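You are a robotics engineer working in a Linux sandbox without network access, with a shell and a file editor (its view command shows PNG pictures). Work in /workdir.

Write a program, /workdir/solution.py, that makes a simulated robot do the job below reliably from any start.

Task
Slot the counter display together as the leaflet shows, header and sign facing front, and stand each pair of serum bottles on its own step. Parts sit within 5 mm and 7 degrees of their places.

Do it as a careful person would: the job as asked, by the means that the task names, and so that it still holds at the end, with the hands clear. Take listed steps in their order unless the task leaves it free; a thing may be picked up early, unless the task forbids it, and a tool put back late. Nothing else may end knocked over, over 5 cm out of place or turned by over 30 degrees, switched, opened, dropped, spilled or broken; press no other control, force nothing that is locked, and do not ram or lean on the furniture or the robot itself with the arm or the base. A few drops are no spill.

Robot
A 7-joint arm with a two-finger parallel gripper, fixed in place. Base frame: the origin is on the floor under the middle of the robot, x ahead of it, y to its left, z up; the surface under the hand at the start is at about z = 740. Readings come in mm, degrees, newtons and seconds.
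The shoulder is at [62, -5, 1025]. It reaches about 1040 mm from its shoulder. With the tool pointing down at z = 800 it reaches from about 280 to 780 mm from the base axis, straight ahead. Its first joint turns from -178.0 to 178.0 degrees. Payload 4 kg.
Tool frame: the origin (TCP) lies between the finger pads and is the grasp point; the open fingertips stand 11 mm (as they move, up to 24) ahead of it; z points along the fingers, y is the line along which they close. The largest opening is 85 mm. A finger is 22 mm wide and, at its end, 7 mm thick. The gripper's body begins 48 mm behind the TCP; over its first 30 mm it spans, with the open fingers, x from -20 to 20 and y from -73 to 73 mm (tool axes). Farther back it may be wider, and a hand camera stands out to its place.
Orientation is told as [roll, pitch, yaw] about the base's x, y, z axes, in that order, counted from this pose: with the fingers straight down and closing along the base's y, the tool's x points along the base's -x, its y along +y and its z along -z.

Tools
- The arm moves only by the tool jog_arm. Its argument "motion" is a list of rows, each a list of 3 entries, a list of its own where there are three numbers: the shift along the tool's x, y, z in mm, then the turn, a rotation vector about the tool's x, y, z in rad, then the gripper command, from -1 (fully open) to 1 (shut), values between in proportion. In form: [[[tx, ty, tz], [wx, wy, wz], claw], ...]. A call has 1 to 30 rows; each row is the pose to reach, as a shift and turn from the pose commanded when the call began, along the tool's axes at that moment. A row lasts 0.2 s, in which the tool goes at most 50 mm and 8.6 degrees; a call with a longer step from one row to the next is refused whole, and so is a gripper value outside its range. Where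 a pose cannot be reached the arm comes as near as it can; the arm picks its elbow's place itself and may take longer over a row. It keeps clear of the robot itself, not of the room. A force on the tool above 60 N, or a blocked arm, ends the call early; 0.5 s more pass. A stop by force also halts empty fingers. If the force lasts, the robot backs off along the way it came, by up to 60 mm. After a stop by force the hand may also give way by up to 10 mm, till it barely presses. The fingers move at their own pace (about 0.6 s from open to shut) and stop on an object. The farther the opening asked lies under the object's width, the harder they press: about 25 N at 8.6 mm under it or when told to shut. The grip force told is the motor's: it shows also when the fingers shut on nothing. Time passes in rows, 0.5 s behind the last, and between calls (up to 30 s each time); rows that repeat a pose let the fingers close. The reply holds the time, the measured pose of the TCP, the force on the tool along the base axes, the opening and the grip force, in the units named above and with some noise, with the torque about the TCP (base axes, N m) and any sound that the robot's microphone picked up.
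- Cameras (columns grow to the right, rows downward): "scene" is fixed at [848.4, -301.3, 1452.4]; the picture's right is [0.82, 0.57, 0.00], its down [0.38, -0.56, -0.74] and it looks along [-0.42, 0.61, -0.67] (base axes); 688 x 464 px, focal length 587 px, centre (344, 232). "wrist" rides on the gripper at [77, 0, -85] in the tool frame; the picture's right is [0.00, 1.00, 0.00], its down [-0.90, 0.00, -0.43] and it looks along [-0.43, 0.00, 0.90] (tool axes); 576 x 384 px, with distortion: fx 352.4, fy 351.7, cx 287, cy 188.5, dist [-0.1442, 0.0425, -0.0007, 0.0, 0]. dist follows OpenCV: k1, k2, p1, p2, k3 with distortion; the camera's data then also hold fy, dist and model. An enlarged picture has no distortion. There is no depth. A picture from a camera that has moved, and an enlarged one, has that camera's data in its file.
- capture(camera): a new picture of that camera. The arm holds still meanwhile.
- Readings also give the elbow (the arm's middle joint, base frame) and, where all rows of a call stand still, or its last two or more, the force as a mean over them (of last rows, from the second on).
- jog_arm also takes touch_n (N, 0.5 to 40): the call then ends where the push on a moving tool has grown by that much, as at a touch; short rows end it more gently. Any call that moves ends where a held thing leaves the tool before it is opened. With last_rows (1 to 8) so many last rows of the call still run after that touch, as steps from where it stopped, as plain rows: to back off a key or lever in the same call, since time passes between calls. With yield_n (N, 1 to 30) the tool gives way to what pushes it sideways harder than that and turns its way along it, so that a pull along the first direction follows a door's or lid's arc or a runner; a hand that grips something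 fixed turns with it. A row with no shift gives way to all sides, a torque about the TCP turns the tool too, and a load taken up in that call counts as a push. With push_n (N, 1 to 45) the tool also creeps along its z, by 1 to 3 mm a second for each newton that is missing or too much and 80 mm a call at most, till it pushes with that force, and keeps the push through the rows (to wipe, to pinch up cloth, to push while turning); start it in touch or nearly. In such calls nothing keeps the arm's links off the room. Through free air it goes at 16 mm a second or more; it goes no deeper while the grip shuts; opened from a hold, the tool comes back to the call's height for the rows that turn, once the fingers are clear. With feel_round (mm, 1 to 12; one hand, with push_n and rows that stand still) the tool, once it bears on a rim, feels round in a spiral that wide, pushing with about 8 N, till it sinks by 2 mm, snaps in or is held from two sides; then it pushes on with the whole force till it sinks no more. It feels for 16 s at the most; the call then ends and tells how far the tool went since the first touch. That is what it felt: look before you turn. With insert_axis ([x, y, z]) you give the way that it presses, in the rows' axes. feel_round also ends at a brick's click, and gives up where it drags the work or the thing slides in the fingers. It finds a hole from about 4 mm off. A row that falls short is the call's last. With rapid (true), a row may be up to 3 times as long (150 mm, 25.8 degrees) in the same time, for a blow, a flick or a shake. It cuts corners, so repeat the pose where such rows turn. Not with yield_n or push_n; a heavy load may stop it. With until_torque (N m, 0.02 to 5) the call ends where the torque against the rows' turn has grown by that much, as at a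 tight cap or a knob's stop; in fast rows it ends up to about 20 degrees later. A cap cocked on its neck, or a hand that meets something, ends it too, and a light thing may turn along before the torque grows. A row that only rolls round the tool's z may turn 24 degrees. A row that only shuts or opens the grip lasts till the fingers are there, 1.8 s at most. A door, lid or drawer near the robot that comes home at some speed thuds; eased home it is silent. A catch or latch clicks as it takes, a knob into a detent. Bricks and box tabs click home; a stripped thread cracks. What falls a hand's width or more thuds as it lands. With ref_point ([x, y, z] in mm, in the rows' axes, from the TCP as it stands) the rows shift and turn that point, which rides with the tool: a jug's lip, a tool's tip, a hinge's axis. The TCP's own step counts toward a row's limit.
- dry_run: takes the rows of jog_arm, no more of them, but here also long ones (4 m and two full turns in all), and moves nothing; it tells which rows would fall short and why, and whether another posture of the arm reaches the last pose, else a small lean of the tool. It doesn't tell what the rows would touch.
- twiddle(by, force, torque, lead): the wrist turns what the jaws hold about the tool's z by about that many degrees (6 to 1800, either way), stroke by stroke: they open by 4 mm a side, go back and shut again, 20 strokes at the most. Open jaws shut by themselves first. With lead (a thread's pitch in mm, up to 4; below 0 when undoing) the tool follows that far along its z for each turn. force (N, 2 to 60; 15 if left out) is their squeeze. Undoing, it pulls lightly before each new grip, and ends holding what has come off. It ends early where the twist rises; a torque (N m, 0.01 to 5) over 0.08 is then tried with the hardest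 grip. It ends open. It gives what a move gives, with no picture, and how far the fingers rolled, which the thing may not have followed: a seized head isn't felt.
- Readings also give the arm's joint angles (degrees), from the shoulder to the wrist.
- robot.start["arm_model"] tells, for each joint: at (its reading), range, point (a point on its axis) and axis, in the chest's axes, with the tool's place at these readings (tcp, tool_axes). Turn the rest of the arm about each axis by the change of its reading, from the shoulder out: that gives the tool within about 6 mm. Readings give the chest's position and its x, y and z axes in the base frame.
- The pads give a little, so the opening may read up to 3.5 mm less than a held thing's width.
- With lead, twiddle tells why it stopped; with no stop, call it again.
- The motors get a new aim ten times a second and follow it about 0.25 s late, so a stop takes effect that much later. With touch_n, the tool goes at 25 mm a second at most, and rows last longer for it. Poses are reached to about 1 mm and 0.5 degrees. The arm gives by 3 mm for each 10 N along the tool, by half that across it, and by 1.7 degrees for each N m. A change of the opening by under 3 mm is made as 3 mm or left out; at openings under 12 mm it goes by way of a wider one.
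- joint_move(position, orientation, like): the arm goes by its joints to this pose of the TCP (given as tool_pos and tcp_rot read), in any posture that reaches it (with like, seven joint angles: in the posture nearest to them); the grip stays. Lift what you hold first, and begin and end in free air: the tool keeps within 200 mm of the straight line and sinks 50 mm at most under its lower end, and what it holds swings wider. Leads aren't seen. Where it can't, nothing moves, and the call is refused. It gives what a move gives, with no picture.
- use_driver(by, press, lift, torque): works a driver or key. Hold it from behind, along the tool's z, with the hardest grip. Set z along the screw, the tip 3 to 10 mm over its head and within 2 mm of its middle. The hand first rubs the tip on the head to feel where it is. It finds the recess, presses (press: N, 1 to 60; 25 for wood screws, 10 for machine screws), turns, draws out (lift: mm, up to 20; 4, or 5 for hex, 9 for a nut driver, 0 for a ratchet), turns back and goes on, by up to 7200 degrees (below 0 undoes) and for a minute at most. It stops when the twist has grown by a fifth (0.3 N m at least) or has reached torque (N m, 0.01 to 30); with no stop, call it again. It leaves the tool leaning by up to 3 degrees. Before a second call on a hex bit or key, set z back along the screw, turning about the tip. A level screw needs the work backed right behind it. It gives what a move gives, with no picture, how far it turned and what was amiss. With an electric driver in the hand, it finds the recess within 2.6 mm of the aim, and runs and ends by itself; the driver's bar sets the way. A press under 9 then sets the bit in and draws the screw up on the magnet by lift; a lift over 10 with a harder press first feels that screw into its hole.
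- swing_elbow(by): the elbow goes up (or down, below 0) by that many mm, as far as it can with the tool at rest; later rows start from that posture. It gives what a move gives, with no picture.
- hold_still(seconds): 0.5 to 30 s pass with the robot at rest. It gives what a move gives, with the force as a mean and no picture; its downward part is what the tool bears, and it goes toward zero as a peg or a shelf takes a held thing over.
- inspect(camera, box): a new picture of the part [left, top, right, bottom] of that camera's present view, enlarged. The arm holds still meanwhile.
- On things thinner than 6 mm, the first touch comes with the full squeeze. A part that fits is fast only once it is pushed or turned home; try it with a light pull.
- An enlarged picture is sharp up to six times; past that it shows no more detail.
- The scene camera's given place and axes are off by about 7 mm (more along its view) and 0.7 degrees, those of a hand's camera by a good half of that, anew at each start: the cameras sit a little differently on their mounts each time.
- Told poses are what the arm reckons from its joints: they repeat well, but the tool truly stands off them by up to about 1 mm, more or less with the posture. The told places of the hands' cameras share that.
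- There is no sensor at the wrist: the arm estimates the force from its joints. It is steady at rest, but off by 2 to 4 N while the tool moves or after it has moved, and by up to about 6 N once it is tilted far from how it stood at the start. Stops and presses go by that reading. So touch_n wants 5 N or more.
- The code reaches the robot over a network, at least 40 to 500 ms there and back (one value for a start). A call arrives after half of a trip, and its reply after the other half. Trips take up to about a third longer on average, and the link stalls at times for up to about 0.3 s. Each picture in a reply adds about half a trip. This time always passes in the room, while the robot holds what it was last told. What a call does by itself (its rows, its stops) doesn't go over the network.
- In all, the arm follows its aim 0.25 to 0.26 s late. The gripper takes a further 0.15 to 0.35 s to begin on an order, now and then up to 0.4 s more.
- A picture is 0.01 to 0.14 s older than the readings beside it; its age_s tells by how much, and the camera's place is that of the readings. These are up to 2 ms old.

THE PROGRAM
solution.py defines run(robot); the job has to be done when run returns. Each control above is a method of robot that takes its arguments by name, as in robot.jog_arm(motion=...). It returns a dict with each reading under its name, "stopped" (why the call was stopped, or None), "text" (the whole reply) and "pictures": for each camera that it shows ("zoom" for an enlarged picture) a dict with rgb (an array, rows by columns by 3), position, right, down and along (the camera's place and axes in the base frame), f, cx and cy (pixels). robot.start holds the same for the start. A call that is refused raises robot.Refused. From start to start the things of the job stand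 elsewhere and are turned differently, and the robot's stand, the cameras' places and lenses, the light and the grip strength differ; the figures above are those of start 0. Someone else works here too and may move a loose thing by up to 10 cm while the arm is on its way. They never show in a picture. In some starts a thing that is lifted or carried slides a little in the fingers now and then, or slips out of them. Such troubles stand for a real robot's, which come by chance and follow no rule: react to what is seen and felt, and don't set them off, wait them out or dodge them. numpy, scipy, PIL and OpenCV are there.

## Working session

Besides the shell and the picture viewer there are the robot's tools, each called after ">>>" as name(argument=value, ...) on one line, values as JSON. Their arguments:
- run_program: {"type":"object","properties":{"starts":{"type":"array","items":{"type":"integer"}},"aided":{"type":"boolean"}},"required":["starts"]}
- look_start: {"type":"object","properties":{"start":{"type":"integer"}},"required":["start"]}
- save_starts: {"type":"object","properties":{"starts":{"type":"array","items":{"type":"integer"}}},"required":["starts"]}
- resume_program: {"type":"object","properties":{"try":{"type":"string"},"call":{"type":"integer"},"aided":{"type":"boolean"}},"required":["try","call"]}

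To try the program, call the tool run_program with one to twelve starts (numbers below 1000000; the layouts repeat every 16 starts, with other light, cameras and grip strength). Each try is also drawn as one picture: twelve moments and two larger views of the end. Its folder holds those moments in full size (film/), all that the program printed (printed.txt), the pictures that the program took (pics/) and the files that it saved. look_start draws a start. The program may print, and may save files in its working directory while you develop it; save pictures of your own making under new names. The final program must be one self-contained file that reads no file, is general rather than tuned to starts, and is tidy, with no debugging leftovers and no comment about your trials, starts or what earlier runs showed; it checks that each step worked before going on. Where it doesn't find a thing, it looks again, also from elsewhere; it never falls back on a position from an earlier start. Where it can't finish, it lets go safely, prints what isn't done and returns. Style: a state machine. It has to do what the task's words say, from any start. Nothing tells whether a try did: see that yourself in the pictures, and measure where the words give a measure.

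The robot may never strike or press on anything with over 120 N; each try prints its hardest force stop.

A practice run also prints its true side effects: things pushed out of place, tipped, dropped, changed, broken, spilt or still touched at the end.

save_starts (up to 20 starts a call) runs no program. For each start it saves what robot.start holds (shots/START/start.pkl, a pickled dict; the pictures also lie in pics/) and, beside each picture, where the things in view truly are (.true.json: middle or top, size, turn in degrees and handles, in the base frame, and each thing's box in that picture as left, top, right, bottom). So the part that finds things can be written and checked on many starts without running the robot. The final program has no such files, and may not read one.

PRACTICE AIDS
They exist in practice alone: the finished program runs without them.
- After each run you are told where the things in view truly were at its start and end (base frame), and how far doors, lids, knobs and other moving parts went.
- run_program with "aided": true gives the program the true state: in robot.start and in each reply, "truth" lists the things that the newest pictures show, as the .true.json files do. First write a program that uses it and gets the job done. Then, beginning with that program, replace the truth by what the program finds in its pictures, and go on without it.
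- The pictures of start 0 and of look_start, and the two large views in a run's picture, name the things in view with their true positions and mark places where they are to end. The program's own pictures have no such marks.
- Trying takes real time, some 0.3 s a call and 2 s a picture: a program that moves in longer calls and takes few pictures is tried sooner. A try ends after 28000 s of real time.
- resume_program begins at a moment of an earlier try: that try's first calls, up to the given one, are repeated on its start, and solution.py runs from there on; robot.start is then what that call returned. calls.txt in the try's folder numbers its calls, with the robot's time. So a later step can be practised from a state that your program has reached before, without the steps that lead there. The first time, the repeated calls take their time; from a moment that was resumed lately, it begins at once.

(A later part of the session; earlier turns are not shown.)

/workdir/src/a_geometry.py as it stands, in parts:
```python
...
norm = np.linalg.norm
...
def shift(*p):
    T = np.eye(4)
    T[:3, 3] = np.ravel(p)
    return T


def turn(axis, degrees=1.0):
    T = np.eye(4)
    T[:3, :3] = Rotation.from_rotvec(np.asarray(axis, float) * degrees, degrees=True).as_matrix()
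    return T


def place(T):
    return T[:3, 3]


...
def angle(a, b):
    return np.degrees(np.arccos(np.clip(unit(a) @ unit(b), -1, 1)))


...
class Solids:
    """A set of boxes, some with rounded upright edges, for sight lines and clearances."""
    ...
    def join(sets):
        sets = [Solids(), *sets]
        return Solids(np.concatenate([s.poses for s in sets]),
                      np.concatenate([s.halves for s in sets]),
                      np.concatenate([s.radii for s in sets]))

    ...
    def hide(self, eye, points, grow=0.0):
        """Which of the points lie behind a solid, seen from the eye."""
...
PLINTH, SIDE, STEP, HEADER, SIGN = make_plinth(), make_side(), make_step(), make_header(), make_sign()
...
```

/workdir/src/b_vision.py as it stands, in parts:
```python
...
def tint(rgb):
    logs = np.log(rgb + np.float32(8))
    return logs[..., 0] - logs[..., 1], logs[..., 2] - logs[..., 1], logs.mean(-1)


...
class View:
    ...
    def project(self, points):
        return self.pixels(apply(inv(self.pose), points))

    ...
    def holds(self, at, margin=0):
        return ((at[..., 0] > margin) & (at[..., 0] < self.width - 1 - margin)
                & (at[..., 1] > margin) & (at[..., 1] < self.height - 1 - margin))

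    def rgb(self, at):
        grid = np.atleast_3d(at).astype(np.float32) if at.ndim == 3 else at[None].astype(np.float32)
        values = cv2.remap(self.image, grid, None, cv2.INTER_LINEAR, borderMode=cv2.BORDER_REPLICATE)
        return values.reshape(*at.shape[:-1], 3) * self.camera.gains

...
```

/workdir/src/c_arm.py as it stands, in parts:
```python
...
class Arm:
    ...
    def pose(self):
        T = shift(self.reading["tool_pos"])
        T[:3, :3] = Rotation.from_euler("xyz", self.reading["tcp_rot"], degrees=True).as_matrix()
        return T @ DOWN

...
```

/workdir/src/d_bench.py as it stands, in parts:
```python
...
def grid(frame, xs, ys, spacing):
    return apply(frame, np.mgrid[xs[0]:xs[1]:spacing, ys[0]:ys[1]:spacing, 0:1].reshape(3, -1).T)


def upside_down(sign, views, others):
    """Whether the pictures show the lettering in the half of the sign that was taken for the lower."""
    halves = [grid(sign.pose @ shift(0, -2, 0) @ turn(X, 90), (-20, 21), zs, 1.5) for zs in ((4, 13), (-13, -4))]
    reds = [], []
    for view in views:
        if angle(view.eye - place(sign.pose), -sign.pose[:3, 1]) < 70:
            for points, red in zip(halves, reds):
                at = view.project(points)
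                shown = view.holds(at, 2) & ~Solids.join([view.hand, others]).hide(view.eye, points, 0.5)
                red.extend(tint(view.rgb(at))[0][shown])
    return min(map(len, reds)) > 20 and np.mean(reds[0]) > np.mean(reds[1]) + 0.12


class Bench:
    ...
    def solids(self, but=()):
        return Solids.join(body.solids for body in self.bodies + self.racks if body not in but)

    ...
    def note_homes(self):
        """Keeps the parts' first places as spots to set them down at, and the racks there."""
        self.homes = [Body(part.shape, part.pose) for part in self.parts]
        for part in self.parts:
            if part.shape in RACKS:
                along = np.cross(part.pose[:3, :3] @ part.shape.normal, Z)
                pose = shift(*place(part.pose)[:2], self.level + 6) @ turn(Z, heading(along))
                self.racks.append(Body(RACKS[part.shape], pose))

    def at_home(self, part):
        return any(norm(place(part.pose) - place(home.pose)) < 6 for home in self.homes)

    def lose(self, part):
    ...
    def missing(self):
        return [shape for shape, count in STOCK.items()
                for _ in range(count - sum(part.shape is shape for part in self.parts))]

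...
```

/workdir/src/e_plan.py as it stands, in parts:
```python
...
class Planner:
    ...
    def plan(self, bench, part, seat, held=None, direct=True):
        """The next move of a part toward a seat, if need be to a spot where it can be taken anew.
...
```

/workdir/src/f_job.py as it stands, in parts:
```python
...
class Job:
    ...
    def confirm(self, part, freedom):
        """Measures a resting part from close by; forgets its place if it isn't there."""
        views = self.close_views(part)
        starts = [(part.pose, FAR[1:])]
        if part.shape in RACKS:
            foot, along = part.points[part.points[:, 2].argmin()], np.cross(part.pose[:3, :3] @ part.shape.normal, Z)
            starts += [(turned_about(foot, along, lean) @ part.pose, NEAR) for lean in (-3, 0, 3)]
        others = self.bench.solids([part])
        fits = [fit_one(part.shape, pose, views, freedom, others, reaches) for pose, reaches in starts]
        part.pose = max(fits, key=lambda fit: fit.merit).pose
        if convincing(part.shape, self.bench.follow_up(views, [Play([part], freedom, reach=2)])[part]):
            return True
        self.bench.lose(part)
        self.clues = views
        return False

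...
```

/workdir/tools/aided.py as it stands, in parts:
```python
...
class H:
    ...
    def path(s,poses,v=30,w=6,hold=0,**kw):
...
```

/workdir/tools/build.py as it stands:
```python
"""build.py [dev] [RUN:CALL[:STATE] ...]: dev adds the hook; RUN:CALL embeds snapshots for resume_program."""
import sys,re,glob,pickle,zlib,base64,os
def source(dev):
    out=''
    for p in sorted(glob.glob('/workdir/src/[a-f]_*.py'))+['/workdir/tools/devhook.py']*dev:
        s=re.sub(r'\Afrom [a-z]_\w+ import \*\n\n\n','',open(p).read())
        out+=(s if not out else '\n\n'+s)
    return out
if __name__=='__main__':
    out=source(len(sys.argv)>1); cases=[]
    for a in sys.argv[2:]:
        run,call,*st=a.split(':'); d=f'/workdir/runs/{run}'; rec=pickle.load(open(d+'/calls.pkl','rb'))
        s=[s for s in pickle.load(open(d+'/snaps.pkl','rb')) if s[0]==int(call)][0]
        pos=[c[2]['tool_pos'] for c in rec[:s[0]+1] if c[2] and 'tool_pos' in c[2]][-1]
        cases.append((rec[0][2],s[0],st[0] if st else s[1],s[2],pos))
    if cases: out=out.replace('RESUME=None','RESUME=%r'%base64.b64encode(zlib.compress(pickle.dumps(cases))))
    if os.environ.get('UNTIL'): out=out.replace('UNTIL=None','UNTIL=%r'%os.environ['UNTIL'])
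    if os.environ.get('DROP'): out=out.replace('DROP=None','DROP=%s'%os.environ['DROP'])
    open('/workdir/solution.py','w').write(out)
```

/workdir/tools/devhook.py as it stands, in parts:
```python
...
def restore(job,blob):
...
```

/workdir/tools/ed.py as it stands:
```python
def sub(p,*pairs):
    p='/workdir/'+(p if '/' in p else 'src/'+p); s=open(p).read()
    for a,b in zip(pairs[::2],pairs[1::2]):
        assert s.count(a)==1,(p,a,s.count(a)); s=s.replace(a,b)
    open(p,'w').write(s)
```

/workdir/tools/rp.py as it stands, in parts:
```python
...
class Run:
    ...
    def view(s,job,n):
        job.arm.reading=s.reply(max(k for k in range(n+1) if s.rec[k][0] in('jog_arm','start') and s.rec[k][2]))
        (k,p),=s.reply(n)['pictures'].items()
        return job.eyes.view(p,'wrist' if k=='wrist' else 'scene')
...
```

View /workdir/view/a.png

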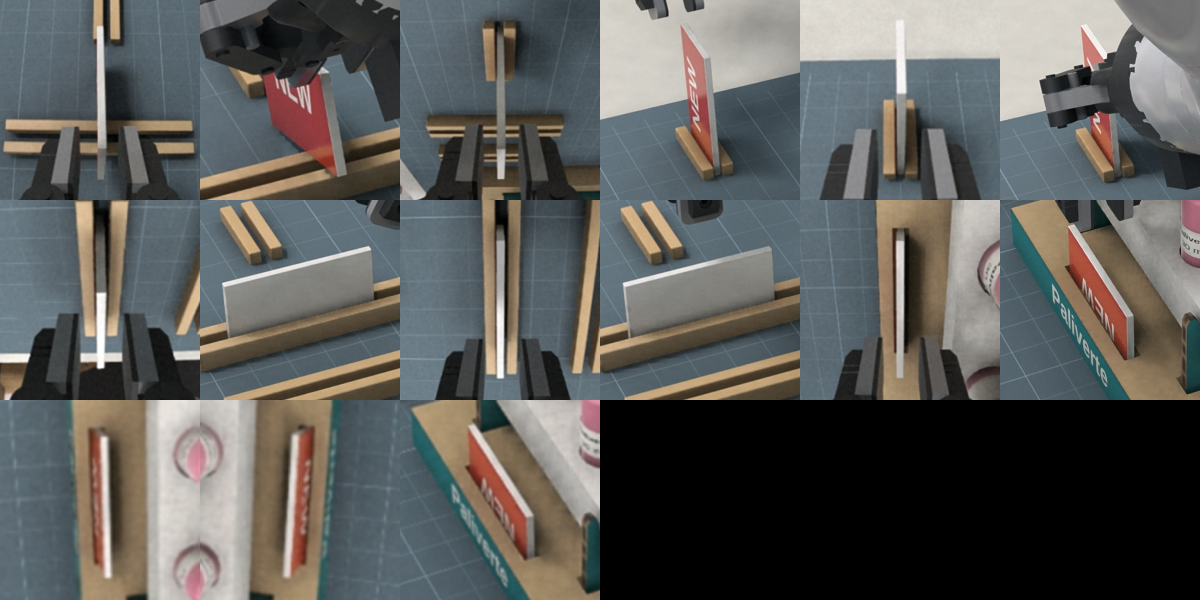

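```bash
cd /workdir && cat > /tmp/u.py <<'E'
from rp import *
def halves(sign,view,others):
    hs = [grid(sign.pose @ shift(0, -2, 0) @ turn(X, 90), (-20, 21), zs, 1.5) for zs in ((4, 13), (-13, -4))]
    a=angle(view.eye - place(sign.pose), -sign.pose[:3, 1]); o=[round(a)]
    o.append(round(float(norm(view.project(hs[0]).mean(0)-view.project(hs[1]).mean(0)))))
    for points in hs:
        at = view.project(points)
        shown = view.holds(at, 2) & ~Solids.join([view.hand, others]).hide(view.eye, points, 0.5)
        red=tint(view.rgb(at))[0][shown]
        o+= [len(red), round(float(red.mean()),2) if len(red) else None]
    return o
import sys
rows=[]
for d in sorted(glob.glob('/workdir/runs/04[245]_*')):
    r=Run(os.path.basename(d))
    if os.path.basename(d)=='045_start608': continue
    for (n0,st,blob),nxt in zip(r.snaps,r.snaps[1:]+[None]):
        if st not in('approach','verify','review','search'): continue
        n1=nxt[0] if nxt else len(r.rec)-1
        job=r.cur=Job(r); restore(job,nxt[2] if nxt else blob)
        if st in('approach','verify') and job.plan.part.shape is not SIGN: continue
        signs=[p for p in job.bench.parts if p.shape is SIGN]
        if not signs: continue
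        for n in range(n0+1,n1+1):
            if r.rec[n][0] in('capture','inspect'):
                o=halves(signs[0],r.view(job,n),job.bench.solids(signs))
                if o[0]<88 and min(o[2],o[4])>20: rows.append((os.path.basename(d),st,n,r.rec[n][0],*o))
pickle.dump(rows,open('/tmp/rows.pkl','wb'))
for st in('approach','verify','review','search'):
  for kind in('capture','inspect'):
    for lo,hi in((0,70),(70,80),(80,88)):
        R=[q for q in rows if q[1]==st and q[3]==kind and lo<=q[4]<hi]
        if R:
            df=np.array([q[7]-q[9] for q in R]); print(st,kind,lo,hi,len(R),'diff',np.percentile(df,[0,50,100]),'plain',np.percentile([q[9] for q in R],[0,50,100]),'px',min(q[5] for q in R),max(q[5] for q in R))
print([q for q in rows if q[7]-q[9]>0])
E
PYTHONPATH=tools:$PYTHONPATH python /tmp/u.py
```

```text
approach inspect 0 70 20 diff [-0.74 -0.46 -0.29] plain [0.7  0.91 1.23] px 21 62
approach inspect 70 80 16 diff [-0.51 -0.41 -0.3 ] plain [0.57 0.67 0.85] px 17 42
approach inspect 80 88 5 diff [-0.33 -0.28 -0.18] plain [0.45 0.53 0.58] px 31 44
verify inspect 0 70 14 diff [-0.75 -0.63 -0.3 ] plain [0.7  1.05 1.21] px 40 62
verify inspect 70 80 21 diff [-0.74 -0.56 -0.35] plain [0.72 0.86 1.04] px 21 45
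verify inspect 80 88 3 diff [-0.5  -0.49 -0.34] plain [0.57 0.73 0.76] px 35 45
review capture 70 80 34 diff [-0.32 -0.24 -0.04] plain [0.35 0.56 0.69] px 5 5
review capture 80 88 34 diff [-0.18 -0.15 -0.11] plain [0.25 0.43 0.54] px 4 5
review inspect 0 70 8 diff [-0.83 -0.76 -0.71] plain [1.01 1.06 1.17] px 15 19
review inspect 70 80 22 diff [-0.73 -0.59 -0.22] plain [0.57 0.84 0.99] px 11 19
review inspect 80 88 3 diff [-0.47 -0.29 -0.22] plain [0.49 0.55 0.72] px 13 19
search capture 0 70 1 diff [-0.7 -0.7 -0.7] plain [1. 1. 1.] px 7 7
search capture 70 80 4 diff [-0.37 -0.25 -0.14] plain [0.45 0.55 0.71] px 5 6
search capture 80 88 6 diff [-0.14 -0.11 -0.1 ] plain [0.38 0.42 0.45] px 4 8
search inspect 0 70 5 diff [-0.75 -0.66 -0.5 ] plain [0.82 0.97 1.06] px 10 17
search inspect 70 80 9 diff [-0.68 -0.37 -0.24] plain [0.52 0.67 0.92] px 5 16
[]
```

```bash
cd /workdir && PYTHONPATH=tools:$PYTHONPATH python - <<'E'
from ed import sub
sub('src/d_bench.py',"-sign.pose[:3, 1]) < 70:","-sign.pose[:3, 1]) < 85:")
sub('src/d_bench.py','''        for part in self.parts:
            if part.shape is SIGN and upside_down(part, views, self.solids([part])):
                part.pose = part.pose @ turn(Y, 180)
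        return not self.missing()
''','''        for part in self.parts:
            self.read(part, views)
        return not self.missing()

    def read(self, part, views):
        """Tells the sign's top from its bottom, which its outline leaves open."""
        if part.shape is SIGN and upside_down(part, views, self.solids([part])):
            part.pose = part.pose @ turn(Y, 180)
''')
sub('src/f_job.py','''reach=2)])[part]):
            return True
''','''reach=2)])[part]):
            self.bench.read(part, views)
            return True
''')
E
python tools/build.py dev 045_start608:371
```

```text
(no output)
```

>>> resume_program(try="045_start608", call=371, aided=true)

```text
start 608: the program ran to its end; ended at 643 s after 36 calls; force stops 0; side effects: none; picture: runs/047_start608/film.png
truly, at the start (base frame, mm): display side middle [313.0, 397.0, 824.0], turned -45.0 degrees; display side middle [270.0, 440.0, 824.0], turned -45.0 degrees; display step middle [712.0, 217.0, 763.0], turned -45.0 degrees; serum bottle middle [429.0, 168.0, 782.0], turned -20.0 degrees; serum bottle middle [313.0, 301.0, 782.0], turned -23.0 degrees; display step middle [655.0, 161.0, 763.0], turned -45.0 degrees; serum bottle middle [511.0, 86.0, 782.0], turned 30.0 degrees; serum bottle middle [400.0, 219.0, 782.0], turned -45.0 degrees; display step middle [599.0, 104.0, 763.0], turned -45.0 degrees; serum bottle middle [346.0, 250.0, 782.0], turned -70.0 degrees; serum bottle middle [470.0, 127.0, 782.0], turned 5.0 degrees; display header middle [362.0, 574.0, 800.0], turned -45.0 degrees; display sign middle [206.0, 511.0, 769.0], turned -45.0 degrees; display work board middle [457.0, 316.0, 750.0], turned -45.0 degrees; display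 plinth middle [486.0, 345.0, 761.0], turned -45.0 degrees
truly, at the end (base frame, mm): display side middle [542.0, 307.0, 830.0], turned -45.0 degrees; display side middle [443.0, 407.0, 830.0], turned -45.0 degrees; display step middle [524.0, 388.0, 867.0], turned -46.0 degrees; serum bottle middle [471.0, 291.0, 850.0], turned -17.0 degrees; serum bottle middle [426.0, 337.0, 850.0], turned -36.0 degrees; display step middle [487.0, 351.0, 837.0], turned -46.0 degrees; serum bottle middle [509.0, 327.0, 880.0], turned 51.0 degrees; serum bottle middle [464.0, 374.0, 880.0], turned -30.0 degrees; display step middle [449.0, 314.0, 807.0], turned -46.0 degrees; serum bottle middle [502.0, 411.0, 910.0], turned -65.0 degrees; serum bottle middle [547.0, 365.0, 910.0], turned 30.0 degrees; display header middle [550.0, 413.0, 912.0], turned -45.0 degrees; display sign middle [416.0, 280.0, 781.0], turned -45.0 degrees; display work board middle [457.0, 316.0, 750.0], turned -45.0 degrees; display plinth middle [486.0, 349.0, 761.0], turned -45.0 degrees
The display stands complete.
```

```bash
cd /workdir && python tools/build.py dev && python -m pyflakes solution.py 2>/dev/null | head -5
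```

```text
(no output)
```

>>> run_program(starts=[716,717,718,719,720,721,722,723,724,725,726,727], aided=true)

```text
start 716: the program ran to its end; ended at 472 s after 351 calls; force stops 0; side effects: none; picture: runs/048_start716/film.png
truly, at the start (base frame, mm): display side middle [419.0, 433.0, 824.0], turned -45.0 degrees; display side middle [376.0, 475.0, 824.0], turned -45.0 degrees; display step middle [818.0, 252.0, 763.0], turned -45.0 degrees; serum bottle middle [549.0, 211.0, 782.0], turned 156.0 degrees; serum bottle middle [419.0, 337.0, 782.0], turned -121.0 degrees; display step middle [762.0, 196.0, 763.0], turned -45.0 degrees; serum bottle middle [640.0, 124.0, 782.0], turned -106.0 degrees; serum bottle middle [494.0, 245.0, 782.0], turned -45.0 degrees; display step middle [705.0, 139.0, 763.0], turned -45.0 degrees; serum bottle middle [453.0, 286.0, 782.0], turned -70.0 degrees; serum bottle middle [576.0, 163.0, 782.0], turned 5.0 degrees; display header middle [468.0, 610.0, 800.0], turned -45.0 degrees; display sign middle [313.0, 546.0, 769.0], turned -45.0 degrees
truly, at the end (base frame, mm): display side middle [650.0, 339.0, 830.0], turned -45.0 degrees; display side middle [551.0, 438.0, 830.0], turned -45.0 degrees; display step middle [632.0, 421.0, 867.0], turned -45.0 degrees; serum bottle middle [581.0, 323.0, 850.0], turned 166.0 degrees; serum bottle middle [535.0, 369.0, 850.0], turned -126.0 degrees; display step middle [595.0, 383.0, 837.0], turned -45.0 degrees; serum bottle middle [618.0, 361.0, 880.0], turned -89.0 degrees; serum bottle middle [571.0, 406.0, 880.0], turned -27.0 degrees; display step middle [558.0, 345.0, 807.0], turned -45.0 degrees; serum bottle middle [609.0,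 444.0, 910.0], turned -67.0 degrees; serum bottle middle [654.0, 398.0, 910.0], turned 12.0 degrees; display header middle [657.0, 445.0, 912.0], turned -45.0 degrees; display sign middle [525.0, 312.0, 781.0], turned -45.0 degrees; display work board middle [564.0, 352.0, 750.0], turned -45.0 degrees; display plinth middle [594.0, 381.0, 761.0], turned -45.0 degrees
The display stands complete.

start 717: the program ran to its end; ended at 484 s after 354 calls; force stops 0; side effects: none; picture: runs/048_start717/film.png
truly, at the start (base frame, mm): display side middle [206.0, 503.0, 824.0], turned -45.0 degrees; display side middle [164.0, 546.0, 824.0], turned -45.0 degrees; display step middle [606.0, 323.0, 763.0], turned -45.0 degrees; serum bottle middle [341.0, 281.0, 782.0], turned 108.0 degrees; serum bottle middle [199.0, 397.0, 782.0], turned -95.0 degrees; display step middle [549.0, 267.0, 763.0], turned -45.0 degrees; serum bottle middle [404.0, 192.0, 782.0], turned 30.0 degrees; serum bottle middle [282.0, 330.0, 782.0], turned -7.0 degrees; display step middle [493.0, 210.0, 763.0], turned -45.0 degrees; serum bottle middle [248.0, 375.0, 782.0], turned 91.0 degrees; serum bottle middle [363.0, 233.0, 782.0], turned 5.0 degrees; display header middle [256.0, 680.0, 800.0], turned -45.0 degrees; display sign middle [100.0, 617.0, 769.0], turned -45.0 degrees; display work board middle [351.0, 422.0, 750.0], turned -45.0 degrees; display plinth middle [380.0, 451.0, 761.0], turned -45.0 degrees
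truly, at the end (base frame, mm): display side middle [439.0, 408.0, 830.0], turned -45.0 degrees; display side middle [339.0, 507.0, 830.0], turned -45.0 degrees; display step middle [421.0, 489.0, 867.0], turned 135.0 degrees; serum bottle middle [323.0, 437.0, 850.0], turned 131.0 degrees; serum bottle middle [368.0, 391.0, 850.0], turned -123.0 degrees; display step middle [383.0, 452.0, 837.0], turned 135.0 degrees; serum bottle middle [361.0, 475.0, 880.0], turned 53.0 degrees; serum bottle middle [405.0, 430.0, 880.0], turned -10.0 degrees; display step middle [346.0, 414.0, 807.0], turned 135.0 degrees; serum bottle middle [443.0, 467.0, 910.0], turned 74.0 degrees; serum bottle middle [398.0, 512.0, 910.0], turned 14.0 degrees; display header middle [446.0, 514.0, 912.0], turned -45.0 degrees; display sign middle [312.0, 382.0, 781.0], turned -45.0 degrees; display work board middle [352.0, 422.0, 750.0], turned -45.0 degrees; display plinth middle [382.0, 451.0, 761.0], turned -45.0 degrees
The display stands complete.

start 718: the program ran to its end; ended at 480 s after 354 calls; force stops 0; side effects: none; picture: runs/048_start718/film.png
truly, at the start (base frame, mm): display side middle [277.0, 574.0, 824.0], turned -45.0 degrees; display side middle [235.0, 617.0, 824.0], turned -45.0 degrees; display step middle [677.0, 394.0, 763.0], turned -45.0 degrees; serum bottle middle [393.0, 345.0, 782.0], turned -20.0 degrees; serum bottle middle [257.0, 493.0, 782.0], turned 98.0 degrees; display step middle [620.0, 337.0, 763.0], turned -45.0 degrees; serum bottle middle [475.0, 263.0, 782.0], turned 30.0 degrees; serum bottle middle [352.0, 386.0, 782.0], turned -45.0 degrees; display step middle [564.0, 281.0, 763.0], turned -45.0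 degrees; serum bottle middle [311.0, 427.0, 782.0], turned -70.0 degrees; serum bottle middle [438.0, 291.0, 782.0], turned 114.0 degrees; display header middle [327.0, 751.0, 800.0], turned -45.0 degrees; display sign middle [171.0, 687.0, 769.0], turned -45.0 degrees
truly, at the end (base frame, mm): display side middle [507.0, 480.0, 830.0], turned -46.0 degrees; display side middle [409.0, 580.0, 830.0], turned -46.0 degrees; display step middle [490.0, 561.0, 867.0], turned 134.0 degrees; serum bottle middle [392.0, 510.0, 850.0], turned -9.0 degrees; serum bottle middle [437.0, 464.0, 850.0], turned 76.0 degrees; display step middle [453.0, 524.0, 837.0], turned 134.0 degrees; serum bottle middle [475.0, 501.0, 880.0], turned 40.0 degrees; serum bottle middle [430.0, 547.0, 880.0], turned -39.0 degrees; display step middle [415.0, 487.0, 807.0], turned 134.0 degrees; serum bottle middle [511.0, 537.0, 910.0], turned -85.0 degrees; serum bottle middle [467.0, 583.0, 910.0], turned 172.0 degrees; display header middle [516.0, 586.0, 912.0], turned -46.0 degrees; display sign middle [382.0, 455.0, 781.0], turned -45.0 degrees; display work board middle [422.0, 493.0, 750.0], turned -45.0 degrees; display plinth middle [451.0, 523.0, 761.0], turned -46.0 degrees
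The display stands complete.

start 719: the program ran to its end; ended at 468 s after 352 calls; force stops 0; side effects: none; picture: runs/048_start719/film.png
truly, at the start (base frame, mm): display side middle [383.0, 397.0, 824.0], turned -45.0 degrees; display side middle [341.0, 440.0, 824.0], turned -45.0 degrees; display step middle [783.0, 217.0, 763.0], turned -45.0 degrees; serum bottle middle [502.0, 184.0, 782.0], turned -126.0 degrees; serum bottle middle [376.0, 291.0, 782.0], turned -95.0 degrees; display step middle [726.0, 161.0, 763.0], turned -45.0 degrees; serum bottle middle [598.0, 97.0, 782.0], turned -76.0 degrees; serum bottle middle [458.0, 209.0, 782.0], turned -45.0 degrees; display step middle [670.0, 104.0, 763.0], turned -45.0 degrees; serum bottle middle [417.0, 250.0, 782.0], turned -70.0 degrees; serum bottle middle [540.0, 127.0, 782.0], turned 5.0 degrees; display header middle [433.0, 574.0, 800.0], turned -45.0 degrees; display sign middle [277.0, 511.0, 769.0], turned -45.0 degrees
truly, at the end (base frame, mm): display side middle [614.0, 302.0, 830.0], turned -45.0 degrees; display side middle [515.0, 401.0, 830.0], turned -45.0 degrees; display step middle [596.0, 383.0, 867.0], turned -45.0 degrees; serum bottle middle [544.0, 285.0, 850.0], turned -124.0 degrees; serum bottle middle [498.0, 330.0, 850.0], turned -103.0 degrees; display step middle [558.0, 345.0, 837.0], turned -45.0 degrees; serum bottle middle [581.0, 323.0, 880.0], turned -60.0 degrees; serum bottle middle [535.0, 369.0, 880.0], turned -19.0 degrees; display step middle [521.0, 307.0, 807.0], turned -45.0 degrees; serum bottle middle [574.0, 406.0, 910.0], turned -64.0 degrees; serum bottle middle [618.0, 360.0, 910.0], turned 38.0 degrees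; display header middle [620.0, 408.0, 912.0], turned -45.0 degrees; display sign middle [487.0, 275.0, 781.0], turned -45.0 degrees; display work board middle [528.0, 316.0, 750.0], turned -45.0 degrees; display plinth middle [557.0, 345.0, 761.0], turned -45.0 degrees
The display stands complete.

start 720: the program ran to its end; ended at 1113 s after 642 calls; force stops 0; side effects: none; picture: runs/048_start720/film.png
truly, at the start (base frame, mm): display side middle [313.0, 397.0, 824.0], turned -45.0 degrees; display side middle [270.0, 440.0, 824.0], turned -45.0 degrees; display step middle [712.0, 217.0, 763.0], turned -45.0 degrees; serum bottle middle [429.0, 168.0, 782.0], turned -20.0 degrees; serum bottle middle [313.0, 301.0, 782.0], turned -23.0 degrees; display step middle [655.0, 161.0, 763.0], turned -45.0 degrees; serum bottle middle [511.0, 86.0, 782.0], turned 30.0 degrees; serum bottle middle [400.0, 219.0, 782.0], turned -45.0 degrees; display step middle [599.0, 104.0, 763.0], turned -45.0 degrees; serum bottle middle [346.0, 250.0, 782.0], turned -70.0 degrees; serum bottle middle [470.0, 127.0, 782.0], turned 5.0 degrees; display header middle [362.0, 574.0, 800.0], turned -45.0 degrees; display sign middle [206.0, 511.0, 769.0], turned -45.0 degrees
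truly, at the end (base frame, mm): display side middle [563.0, 283.0, 830.0], turned -45.0 degrees; display side middle [463.0, 382.0, 830.0], turned -45.0 degrees; display step middle [544.0, 365.0, 867.0], turned -45.0 degrees; serum bottle middle [491.0, 267.0, 850.0], turned -21.0 degrees; serum bottle middle [447.0, 312.0, 850.0], turned -25.0 degrees; display step middle [507.0, 327.0, 837.0], turned -45.0 degrees; serum bottle middle [531.0, 304.0, 880.0], turned 56.0 degrees; serum bottle middle [485.0, 349.0, 880.0], turned -31.0 degrees; display step middle [470.0, 289.0, 807.0], turned -45.0 degrees; serum bottle middle [522.0, 388.0, 910.0], turned -72.0 degrees; serum bottle middle [567.0, 342.0, 910.0], turned 27.0 degrees; display header middle [569.0, 389.0, 912.0], turned -45.0 degrees; display sign middle [375.0, 304.0, 795.0], turned 100.0 degrees; display plinth middle [507.0, 325.0, 761.0], turned -45.0 degrees; display work board middle [478.0, 295.0, 750.0], turned -44.0 degrees; display leaflet middle [762.0, 468.0, 873.0], turned -31.0 degrees
Stopped: too many stopped moves
Not done: sign

start 721: the program ran to its end; ended at 569 s after 359 calls; force stops 0; side effects: none; picture: runs/048_start721/film.png
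truly, at the start (base frame, mm): display side middle [383.0, 397.0, 824.0], turned -45.0 degrees; display side middle [341.0, 440.0, 824.0], turned -45.0 degrees; display step middle [783.0, 217.0, 763.0], turned -45.0 degrees; serum bottle middle [499.0, 185.0, 782.0], turned -29.0 degrees; serum bottle middle [367.0, 291.0, 782.0], turned 71.0 degrees; display step middle [726.0, 161.0, 763.0], turned -45.0 degrees; serum bottle middle [581.0, 86.0, 782.0], turned 30.0 degrees; serum bottle middle [458.0, 209.0, 782.0], turned -45.0 degrees; display step middle [670.0, 104.0, 763.0], turned -45.0 degrees; serum bottle middle [417.0, 250.0, 782.0], turned -70.0 degrees; serum bottle middle [540.0, 127.0, 782.0], turned 5.0 degrees; display header middle [433.0, 574.0, 800.0], turned -45.0 degrees; display sign middle [277.0, 511.0, 769.0], turned -45.0 degrees; display plinth middle [557.0, 345.0, 761.0], turned -45.0 degrees; display work board middle [528.0, 316.0, 750.0], turned -45.0 degrees
truly, at the end (base frame, mm): display side middle [613.0, 305.0, 830.0], turned -45.0 degrees; display side middle [514.0, 404.0, 830.0], turned -45.0 degrees; display step middle [595.0, 386.0, 867.0], turned -45.0 degrees; serum bottle middle [541.0, 289.0, 850.0], turned -31.0 degrees; serum bottle middle [497.0, 335.0, 850.0], turned 75.0 degrees; display step middle [557.0, 349.0, 837.0], turned -45.0 degrees; serum bottle middle [580.0, 327.0, 880.0], turned 56.0 degrees; serum bottle middle [534.0, 372.0, 880.0], turned -13.0 degrees; display step middle [519.0, 312.0, 807.0], turned -45.0 degrees; serum bottle middle [572.0, 410.0, 910.0], turned -58.0 degrees; serum bottle middle [617.0, 364.0, 910.0], turned 36.0 degrees; display header middle [620.0, 411.0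, 912.0], turned -45.0 degrees; display sign middle [487.0, 278.0, 781.0], turned -45.0 degrees; display work board middle [528.0, 316.0, 750.0], turned -45.0 degrees; display plinth middle [557.0, 347.0, 761.0], turned -45.0 degrees
The display stands complete.

start 722: the program ran to its end; ended at 646 s after 390 calls; force stops 0; side effects: none; picture: runs/048_start722/film.png
truly, at the start (base frame, mm): display side middle [313.0, 397.0, 824.0], turned -45.0 degrees; display side middle [270.0, 440.0, 824.0], turned -45.0 degrees; display step middle [712.0, 217.0, 763.0], turned -45.0 degrees; serum bottle middle [429.0, 168.0, 782.0], turned -20.0 degrees; serum bottle middle [293.0, 315.0, 782.0], turned 21.0 degrees; display step middle [655.0, 161.0, 763.0], turned -45.0 degrees; serum bottle middle [511.0, 86.0, 782.0], turned 30.0 degrees; serum bottle middle [387.0, 209.0, 782.0], turned -45.0 degrees; display step middle [599.0, 104.0, 763.0], turned -45.0 degrees; serum bottle middle [346.0, 250.0, 782.0], turned -70.0 degrees; serum bottle middle [485.0, 136.0, 782.0], turned -149.0 degrees; display header middle [362.0, 574.0, 800.0], turned -45.0 degrees; display sign middle [206.0, 511.0, 769.0], turned -45.0 degrees
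truly, at the end (base frame, mm): display side middle [544.0, 302.0, 830.0], turned -45.0 degrees; display side middle [445.0, 400.0, 830.0], turned -45.0 degrees; display step middle [525.0, 383.0, 867.0], turned -45.0 degrees; serum bottle middle [474.0, 285.0, 850.0], turned -13.0 degrees; serum bottle middle [428.0, 331.0, 850.0], turned 17.0 degrees; display step middle [488.0, 346.0, 837.0], turned -45.0 degrees; serum bottle middle [510.0, 323.0, 880.0], turned 54.0 degrees; serum bottle middle [465.0, 368.0, 880.0], turned -32.0 degrees; display step middle [450.0, 308.0, 807.0], turned -45.0 degrees; serum bottle middle [503.0, 406.0, 910.0], turned -64.0 degrees; serum bottle middle [549.0, 361.0, 910.0], turned -126.0 degrees; display header middle [551.0, 407.0, 912.0], turned -45.0 degrees; display sign middle [418.0, 275.0, 781.0], turned -45.0 degrees; display plinth middle [487.0, 344.0, 761.0], turned -45.0 degrees; display work board middle [457.0, 317.0, 750.0], turned -45.0 degrees
The display stands complete.

start 723: the program ran to its end; ended at 668 s after 376 calls; force stops 0; side effects: none; picture: runs/048_start723/film.png
truly, at the start (base frame, mm): display side middle [277.0, 574.0, 824.0], turned -45.0 degrees; display side middle [235.0, 617.0, 824.0], turned -45.0 degrees; display step middle [677.0, 394.0, 763.0], turned -45.0 degrees; serum bottle middle [393.0, 345.0, 782.0], turned -20.0 degrees; serum bottle middle [252.0, 500.0, 782.0], turned -98.0 degrees; display step middle [620.0, 337.0, 763.0], turned -45.0 degrees; serum bottle middle [475.0, 263.0, 782.0], turned 30.0 degrees; serum bottle middle [358.0, 399.0, 782.0], turned 75.0 degrees; display step middle [564.0, 281.0, 763.0], turned -45.0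 degrees; serum bottle middle [311.0, 427.0, 782.0], turned -70.0 degrees; serum bottle middle [434.0, 304.0, 782.0], turned 5.0 degrees; display header middle [327.0, 751.0, 800.0], turned -45.0 degrees; display sign middle [171.0, 687.0, 769.0], turned -45.0 degrees; display work board middle [422.0, 493.0, 750.0], turned -45.0 degrees; display plinth middle [451.0, 522.0, 761.0], turned -45.0 degrees
truly, at the end (base frame, mm): display side middle [507.0, 480.0, 830.0], turned -45.0 degrees; display side middle [408.0, 578.0, 830.0], turned -45.0 degrees; display step middle [489.0, 561.0, 867.0], turned 135.0 degrees; serum bottle middle [391.0, 507.0, 850.0], turned -6.0 degrees; serum bottle middle [438.0, 463.0, 850.0], turned -124.0 degrees; display step middle [452.0, 524.0, 837.0], turned 135.0 degrees; serum bottle middle [429.0, 545.0, 880.0], turned 50.0 degrees; serum bottle middle [474.0, 501.0, 880.0], turned 72.0 degrees; display step middle [415.0, 485.0, 807.0], turned 135.0 degrees; serum bottle middle [512.0, 538.0, 910.0], turned -87.0 degrees; serum bottle middle [466.0, 583.0, 910.0], turned 33.0 degrees; display header middle [515.0, 586.0, 912.0], turned -45.0 degrees; display sign middle [382.0, 453.0, 781.0], turned -45.0 degrees; display work board middle [422.0, 492.0, 750.0], turned -45.0 degrees; display plinth middle [451.0, 522.0, 761.0], turned -45.0 degrees
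The display stands complete.

start 724: the program ran to its end; ended at 502 s after 352 calls; force stops 0; side effects: none; picture: runs/048_start724/film.png
truly, at the start (base frame, mm): display side middle [383.0, 468.0, 824.0], turned -45.0 degrees; display side middle [341.0, 511.0, 824.0], turned -45.0 degrees; display step middle [783.0, 288.0, 763.0], turned -45.0 degrees; serum bottle middle [503.0, 256.0, 782.0], turned -175.0 degrees; serum bottle middle [376.0, 362.0, 782.0], turned -95.0 degrees; display step middle [726.0, 231.0, 763.0], turned -45.0 degrees; serum bottle middle [581.0, 157.0, 782.0], turned 30.0 degrees; serum bottle middle [458.0, 280.0, 782.0], turned -45.0 degrees; display step middle [670.0, 175.0, 763.0], turned -45.0 degrees; serum bottle middle [417.0, 321.0, 782.0], turned -70.0 degrees; serum bottle middle [540.0, 198.0, 782.0], turned 5.0 degrees; display header middle [433.0, 645.0, 800.0], turned -45.0 degrees; display sign middle [277.0, 581.0, 769.0], turned -45.0 degrees; display work board middle [528.0, 387.0, 750.0], turned -45.0 degrees
truly, at the end (base frame, mm): display side middle [614.0, 373.0, 830.0], turned -45.0 degrees; display side middle [515.0, 472.0, 830.0], turned -45.0 degrees; display step middle [597.0, 454.0, 867.0], turned -45.0 degrees; serum bottle middle [545.0, 356.0, 850.0], turned -176.0 degrees; serum bottle middle [499.0, 402.0, 850.0], turned -93.0 degrees; display step middle [559.0, 416.0, 837.0], turned -45.0 degrees; serum bottle middle [581.0, 394.0, 880.0], turned 46.0 degrees; serum bottle middle [536.0, 439.0, 880.0], turned -19.0 degrees; display step middle [522.0, 379.0, 807.0], turned -45.0 degrees; serum bottle middle [574.0, 476.0, 910.0], turned -73.0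 degrees; serum bottle middle [619.0, 431.0, 910.0], turned 13.0 degrees; display header middle [621.0, 479.0, 912.0], turned -45.0 degrees; display sign middle [488.0, 347.0, 781.0], turned -45.0 degrees; display work board middle [528.0, 387.0, 750.0], turned -45.0 degrees; display plinth middle [557.0, 416.0, 761.0], turned -45.0 degrees
The display stands complete.

start 725: the program ran to its end; ended at 505 s after 350 calls; force stops 0; side effects: none; picture: runs/048_start725/film.png
truly, at the start (base frame, mm): display side middle [313.0, 468.0, 824.0], turned -45.0 degrees; display side middle [270.0, 511.0, 824.0], turned -45.0 degrees; display step middle [712.0, 288.0, 763.0], turned -45.0 degrees; serum bottle middle [429.0, 239.0, 782.0], turned -20.0 degrees; serum bottle middle [305.0, 362.0, 782.0], turned -95.0 degrees; display step middle [655.0, 231.0, 763.0], turned -45.0 degrees; serum bottle middle [491.0, 149.0, 782.0], turned 39.0 degrees; serum bottle middle [387.0, 280.0, 782.0], turned -45.0 degrees; display step middle [590.0, 201.0, 763.0], turned 137.0 degrees; serum bottle middle [346.0, 321.0, 782.0], turned -70.0 degrees; serum bottle middle [470.0, 198.0, 782.0], turned 5.0 degrees; display header middle [362.0, 645.0, 800.0], turned -45.0 degrees; display sign middle [206.0, 581.0, 769.0], turned -45.0 degrees
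truly, at the end (base frame, mm): display side middle [543.0, 374.0, 830.0], turned -45.0 degrees; display side middle [444.0, 472.0, 830.0], turned -45.0 degrees; display step middle [525.0, 455.0, 867.0], turned -45.0 degrees; serum bottle middle [472.0, 358.0, 850.0], turned -11.0 degrees; serum bottle middle [427.0, 402.0, 850.0], turned -111.0 degrees; display step middle [488.0, 418.0, 837.0], turned -45.0 degrees; serum bottle middle [511.0, 395.0, 880.0], turned 70.0 degrees; serum bottle middle [465.0, 441.0, 880.0], turned -36.0 degrees; display step middle [450.0, 381.0, 807.0], turned 135.0 degrees; serum bottle middle [502.0, 478.0, 910.0], turned -76.0 degrees; serum bottle middle [549.0, 432.0, 910.0], turned 21.0 degrees; display header middle [551.0, 479.0, 912.0], turned -45.0 degrees; display sign middle [418.0, 348.0, 781.0], turned -45.0 degrees; display work board middle [458.0, 387.0, 750.0], turned -45.0 degrees; display plinth middle [487.0, 417.0, 761.0], turned -45.0 degrees
The display stands complete.

start 726: the program ran to its end; ended at 594 s after 380 calls; force stops 0; side effects: none; picture: runs/048_start726/film.png
truly, at the start (base frame, mm): display side middle [313.0, 468.0, 824.0], turned -45.0 degrees; display side middle [270.0, 511.0, 824.0], turned -45.0 degrees; display step middle [712.0, 288.0, 763.0], turned -45.0 degrees; serum bottle middle [429.0, 239.0, 782.0], turned -20.0 degrees; serum bottle middle [305.0, 362.0, 782.0], turned -95.0 degrees; display step middle [655.0, 231.0, 763.0], turned -45.0 degrees; serum bottle middle [499.0, 141.0, 782.0], turned 105.0 degrees; serum bottle middle [387.0, 280.0, 782.0], turned -45.0 degrees; display step middle [599.0, 175.0, 763.0], turned -45.0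 degrees; serum bottle middle [346.0, 321.0, 782.0], turned -70.0 degrees; serum bottle middle [470.0, 198.0, 782.0], turned 5.0 degrees; display header middle [362.0, 645.0, 800.0], turned -45.0 degrees; display sign middle [206.0, 581.0, 769.0], turned -45.0 degrees
truly, at the end (base frame, mm): display side middle [540.0, 379.0, 830.0], turned -46.0 degrees; display side middle [444.0, 480.0, 830.0], turned -46.0 degrees; display step middle [524.0, 461.0, 867.0], turned 134.0 degrees; serum bottle middle [469.0, 364.0, 850.0], turned -1.0 degrees; serum bottle middle [426.0, 411.0, 850.0], turned -103.0 degrees; display step middle [486.0, 424.0, 837.0], turned 133.0 degrees; serum bottle middle [508.0, 401.0, 880.0], turned 137.0 degrees; serum bottle middle [464.0, 447.0, 880.0], turned -41.0 degrees; display step middle [448.0, 388.0, 807.0], turned 133.0 degrees; serum bottle middle [502.0, 484.0, 910.0], turned -74.0 degrees; serum bottle middle [547.0, 438.0, 910.0], turned 25.0 degrees; display header middle [550.0, 484.0, 912.0], turned -47.0 degrees; display sign middle [415.0, 355.0, 781.0], turned -46.0 degrees; display work board middle [458.0, 387.0, 750.0], turned -45.0 degrees; display plinth middle [486.0, 423.0, 761.0], turned -46.0 degrees
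The display stands complete.

start 727: the program ran to its end; ended at 532 s after 349 calls; force stops 0; side effects: none; picture: runs/048_start727/film.png
truly, at the start (base frame, mm): display side middle [313.0, 468.0, 824.0], turned -45.0 degrees; display side middle [270.0, 511.0, 824.0], turned -45.0 degrees; display step middle [739.0, 286.0, 763.0], turned -32.0 degrees; serum bottle middle [429.0, 239.0, 782.0], turned -20.0 degrees; serum bottle middle [284.0, 385.0, 782.0], turned 146.0 degrees; display step middle [655.0, 231.0, 763.0], turned -45.0 degrees; serum bottle middle [511.0, 157.0, 782.0], turned 30.0 degrees; serum bottle middle [387.0, 280.0, 782.0], turned -45.0 degrees; display step middle [599.0, 175.0, 763.0], turned -45.0 degrees; serum bottle middle [346.0, 321.0, 782.0], turned -70.0 degrees; serum bottle middle [470.0, 198.0, 782.0], turned 5.0 degrees; display header middle [362.0, 645.0, 800.0], turned -45.0 degrees; display sign middle [206.0, 581.0, 769.0], turned -45.0 degrees
truly, at the end (base frame, mm): display side middle [541.0, 374.0, 830.0], turned -45.0 degrees; display side middle [442.0, 474.0, 830.0], turned -45.0 degrees; display step middle [523.0, 455.0, 867.0], turned -45.0 degrees; serum bottle middle [425.0, 404.0, 850.0], turned -7.0 degrees; serum bottle middle [471.0, 359.0, 850.0], turned 133.0 degrees; display step middle [485.0, 419.0, 837.0], turned -45.0 degrees; serum bottle middle [507.0, 396.0, 880.0], turned 60.0 degrees; serum bottle middle [462.0, 442.0, 880.0], turned -40.0 degrees; display step middle [447.0, 381.0, 807.0], turned -45.0 degrees; serum bottle middle [499.0, 479.0, 910.0], turned -76.0 degrees; serum bottle middle [546.0, 433.0, 910.0], turned 18.0 degrees;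 display header middle [548.0, 480.0, 912.0], turned -45.0 degrees; display sign middle [415.0, 349.0, 781.0], turned -45.0 degrees; display plinth middle [485.0, 417.0, 761.0], turned -45.0 degrees; display work board middle [458.0, 387.0, 750.0], turned -45.0 degrees
The display stands complete.
```

```bash
cd /workdir && PYTHONPATH=tools:$PYTHONPATH python tools/lg.py 048 8 | cut -c1-210
```

```text
== 048_start716 layout 12 471s The display stands complete.
   top step     134 199s aim>insert slip(-1.3 -1.2 3.5 -5.4 -0.0 -0.5) fit 841/0.94 err(-0.8 0.6 0.5) tilt 3/4 | base fit 1773/0.97 err(-0.3 1.0 0.9) tilt 0/0
   END worst mm bottle 2.4, deg side 0
== 048_start717 layout 13 483s The display stands complete.
   END worst mm header 1.5, deg side 0
== 048_start718 layout 14 480s The display stands complete.
   END worst mm header 2.0, deg sign 1
== 048_start719 layout 15 468s The display stands complete.
   END worst mm bottle 1.7, deg side 0
== 048_start720 layout 0 1096s Stopped: too many stopped moves
Not done: sign
   sign            ! 334 stopped in row 7: the held thing left the tool; the commanded pose is  ['heard: thud'] F [-0.8, 0.3, -0.6] w 0.0
   sign         333 468s carry>EXC 
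   sign         334 471s recover>search 
   sign         336 487s search>choose missing [] sign(-272.4 -102.3 7.0)t76 err(1.2 1.2 -0.9) tilt 0/0 cpu12
   sign         345 487s choose>approach sign cost 13.5 to '' lean 0.0 0.0 tilt 16 60 w80s at(-219.9 -85.3 21.0)t0
   sign            ! 361 stopped in row 3: the held thing left the tool; the commanded pose is  [] F [-1.8, -3.7, 2.4] w 0.0
   sign         349 528s grasp>search w 85.2 look 182/0.98/1.00
   sign         363 541s search>choose missing [] sign(-271.6 -109.8 6.4)t78 err(0.0 1.0 -0.5) tilt 0/0 cpu15
   END worst mm sign 80.4, deg sign 180
== 048_start721 layout 1 568s The display stands complete.
   right side   36 96s insert>aim stops [2.5] left 37.0 F(0.4 -0.3 -1.8) probes 7
   middle step  118 210s aim>insert slip(-0.2 -0.9 4.5 -0.2 0.1 -0.1) fit 782/0.94 err(-1.7 0.2 -0.4) tilt 0/0 | base fit 2074/0.97 err(-2.3 0.6 -0.5) tilt 0/0
   END worst mm bottle 2.4, deg side 0
== 048_start722 layout 2 645s The display stands complete.
   sign         334 560s aim>insert slip(-1.5 0.0 8.4 -0.3 1.9 -0.1) fit 256/0.96 err(-2.0 -0.1 -1.1) tilt 2/1 | base fit 2430/0.93 err(-0.7 0.6 -1.9) tilt 0/0
   sign         336 574s insert>aim stops [13.0, 9.7, 7.2, 6.7] left 35.8 F(-0.7 0.5 -0.3) probes 7
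   sign         345 574s aim>carry slip(3.6 0.1 0.4 0.0 -10.3 0.2) fit 254/0.97 err(-0.9 0.0 -1.7) tilt 10/10 | base fit 2510/0.93 err(-0.4 0.4 -2.0) tilt 0/0
   END worst mm bottle 2.2, deg side 0
== 048_start723 layout 3 666s The display stands complete.
   left purple  187 364s aim>insert slip(-1.8 0.5 5.0 -0.2 0.5 0.0) fit 530/0.88 err(1.7 -1.0 -1.2) tilt 0/1 | base fit 2678/0.93 err(1.2 -0.1 0.2) tilt 0/0
   left yellow     ! 237 stopped in row 9: the held thing left the tool; the commanded pose is  ['heard: thud'] F [-1.2, -1.1, -1.6] w 0.0
   left yellow  236 440s carry>EXC 
   left yellow  237 444s recover>search 
   left yellow  239 456s search>choose missing [] yell(135.3 -121.3 32.4)t1 err(1.0 -0.7 -0.3) tilt 0/0
   END worst mm header 2.0, deg side 0
== 048_start724 layout 4 502s The display stands complete.
   top step     134 214s aim>insert slip(-0.5 -0.4 2.3 -5.4 -0.1 -0.5) fit 811/0.93 err(1.5 -0.8 -0.9) tilt 4/4 | base fit 1802/0.98 err(1.8 -0.4 -0.9) tilt 0/0
   END worst mm bottle 2.4, deg side 0
== 048_start725 layout 5 504s The display stands complete.
   header       159 258s aim>insert slip(5.2 1.1 2.1 -0.2 -0.0 -0.1) fit 1137/0.97 err(-5.2 0.3 -4.2) tilt 3/3 | base fit 3111/0.97 err(-3.0 -0.2 -0.6) tilt 0/0
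   sign         333 481s aim>insert slip(1.8 1.2 5.6 0.2 -0.3 0.2) fit 312/0.84 err(-1.8 0.2 -1.3) tilt 1/0 | base fit 2659/0.89 err(-2.0 0.0 -0.8) tilt 0/0
   END worst mm header 1.5, deg side 0
== 048_start726 layout 6 593s The display stands complete.
   left side    61 120s insert>aim stops [19.9, 19.2] left 42.1 F(1.2 -0.1 -0.3) probes 7
   left side    70 131s insert>aim stops [19.3] left 37.0 F(0.1 0.4 0.3) probes 6
   sign            ! 363 stopped in row 1: the held thing left the tool; the commanded pose is  [] F [1.1, 1.3, 4.1] w 0.0
   sign         358 548s insert>EXC stops [15.8] left 15.8 F(1.1 1.3 4.1) probes 7
   sign            ! 365 stopped in row 2: the held thing left the tool; the commanded pose is  [] F [0.3, -0.3, -0.6] w 0.0
   sign         363 551s recover>search 
   sign         365 568s search>choose missing []  err(0.7 0.6 -0.7) tilt 0/0 cpu10
   END worst mm bottle 1.6, deg step 1
== 048_start727 layout 7 531s The display stands complete.
   END worst mm bottle 2.1, deg side 0
```

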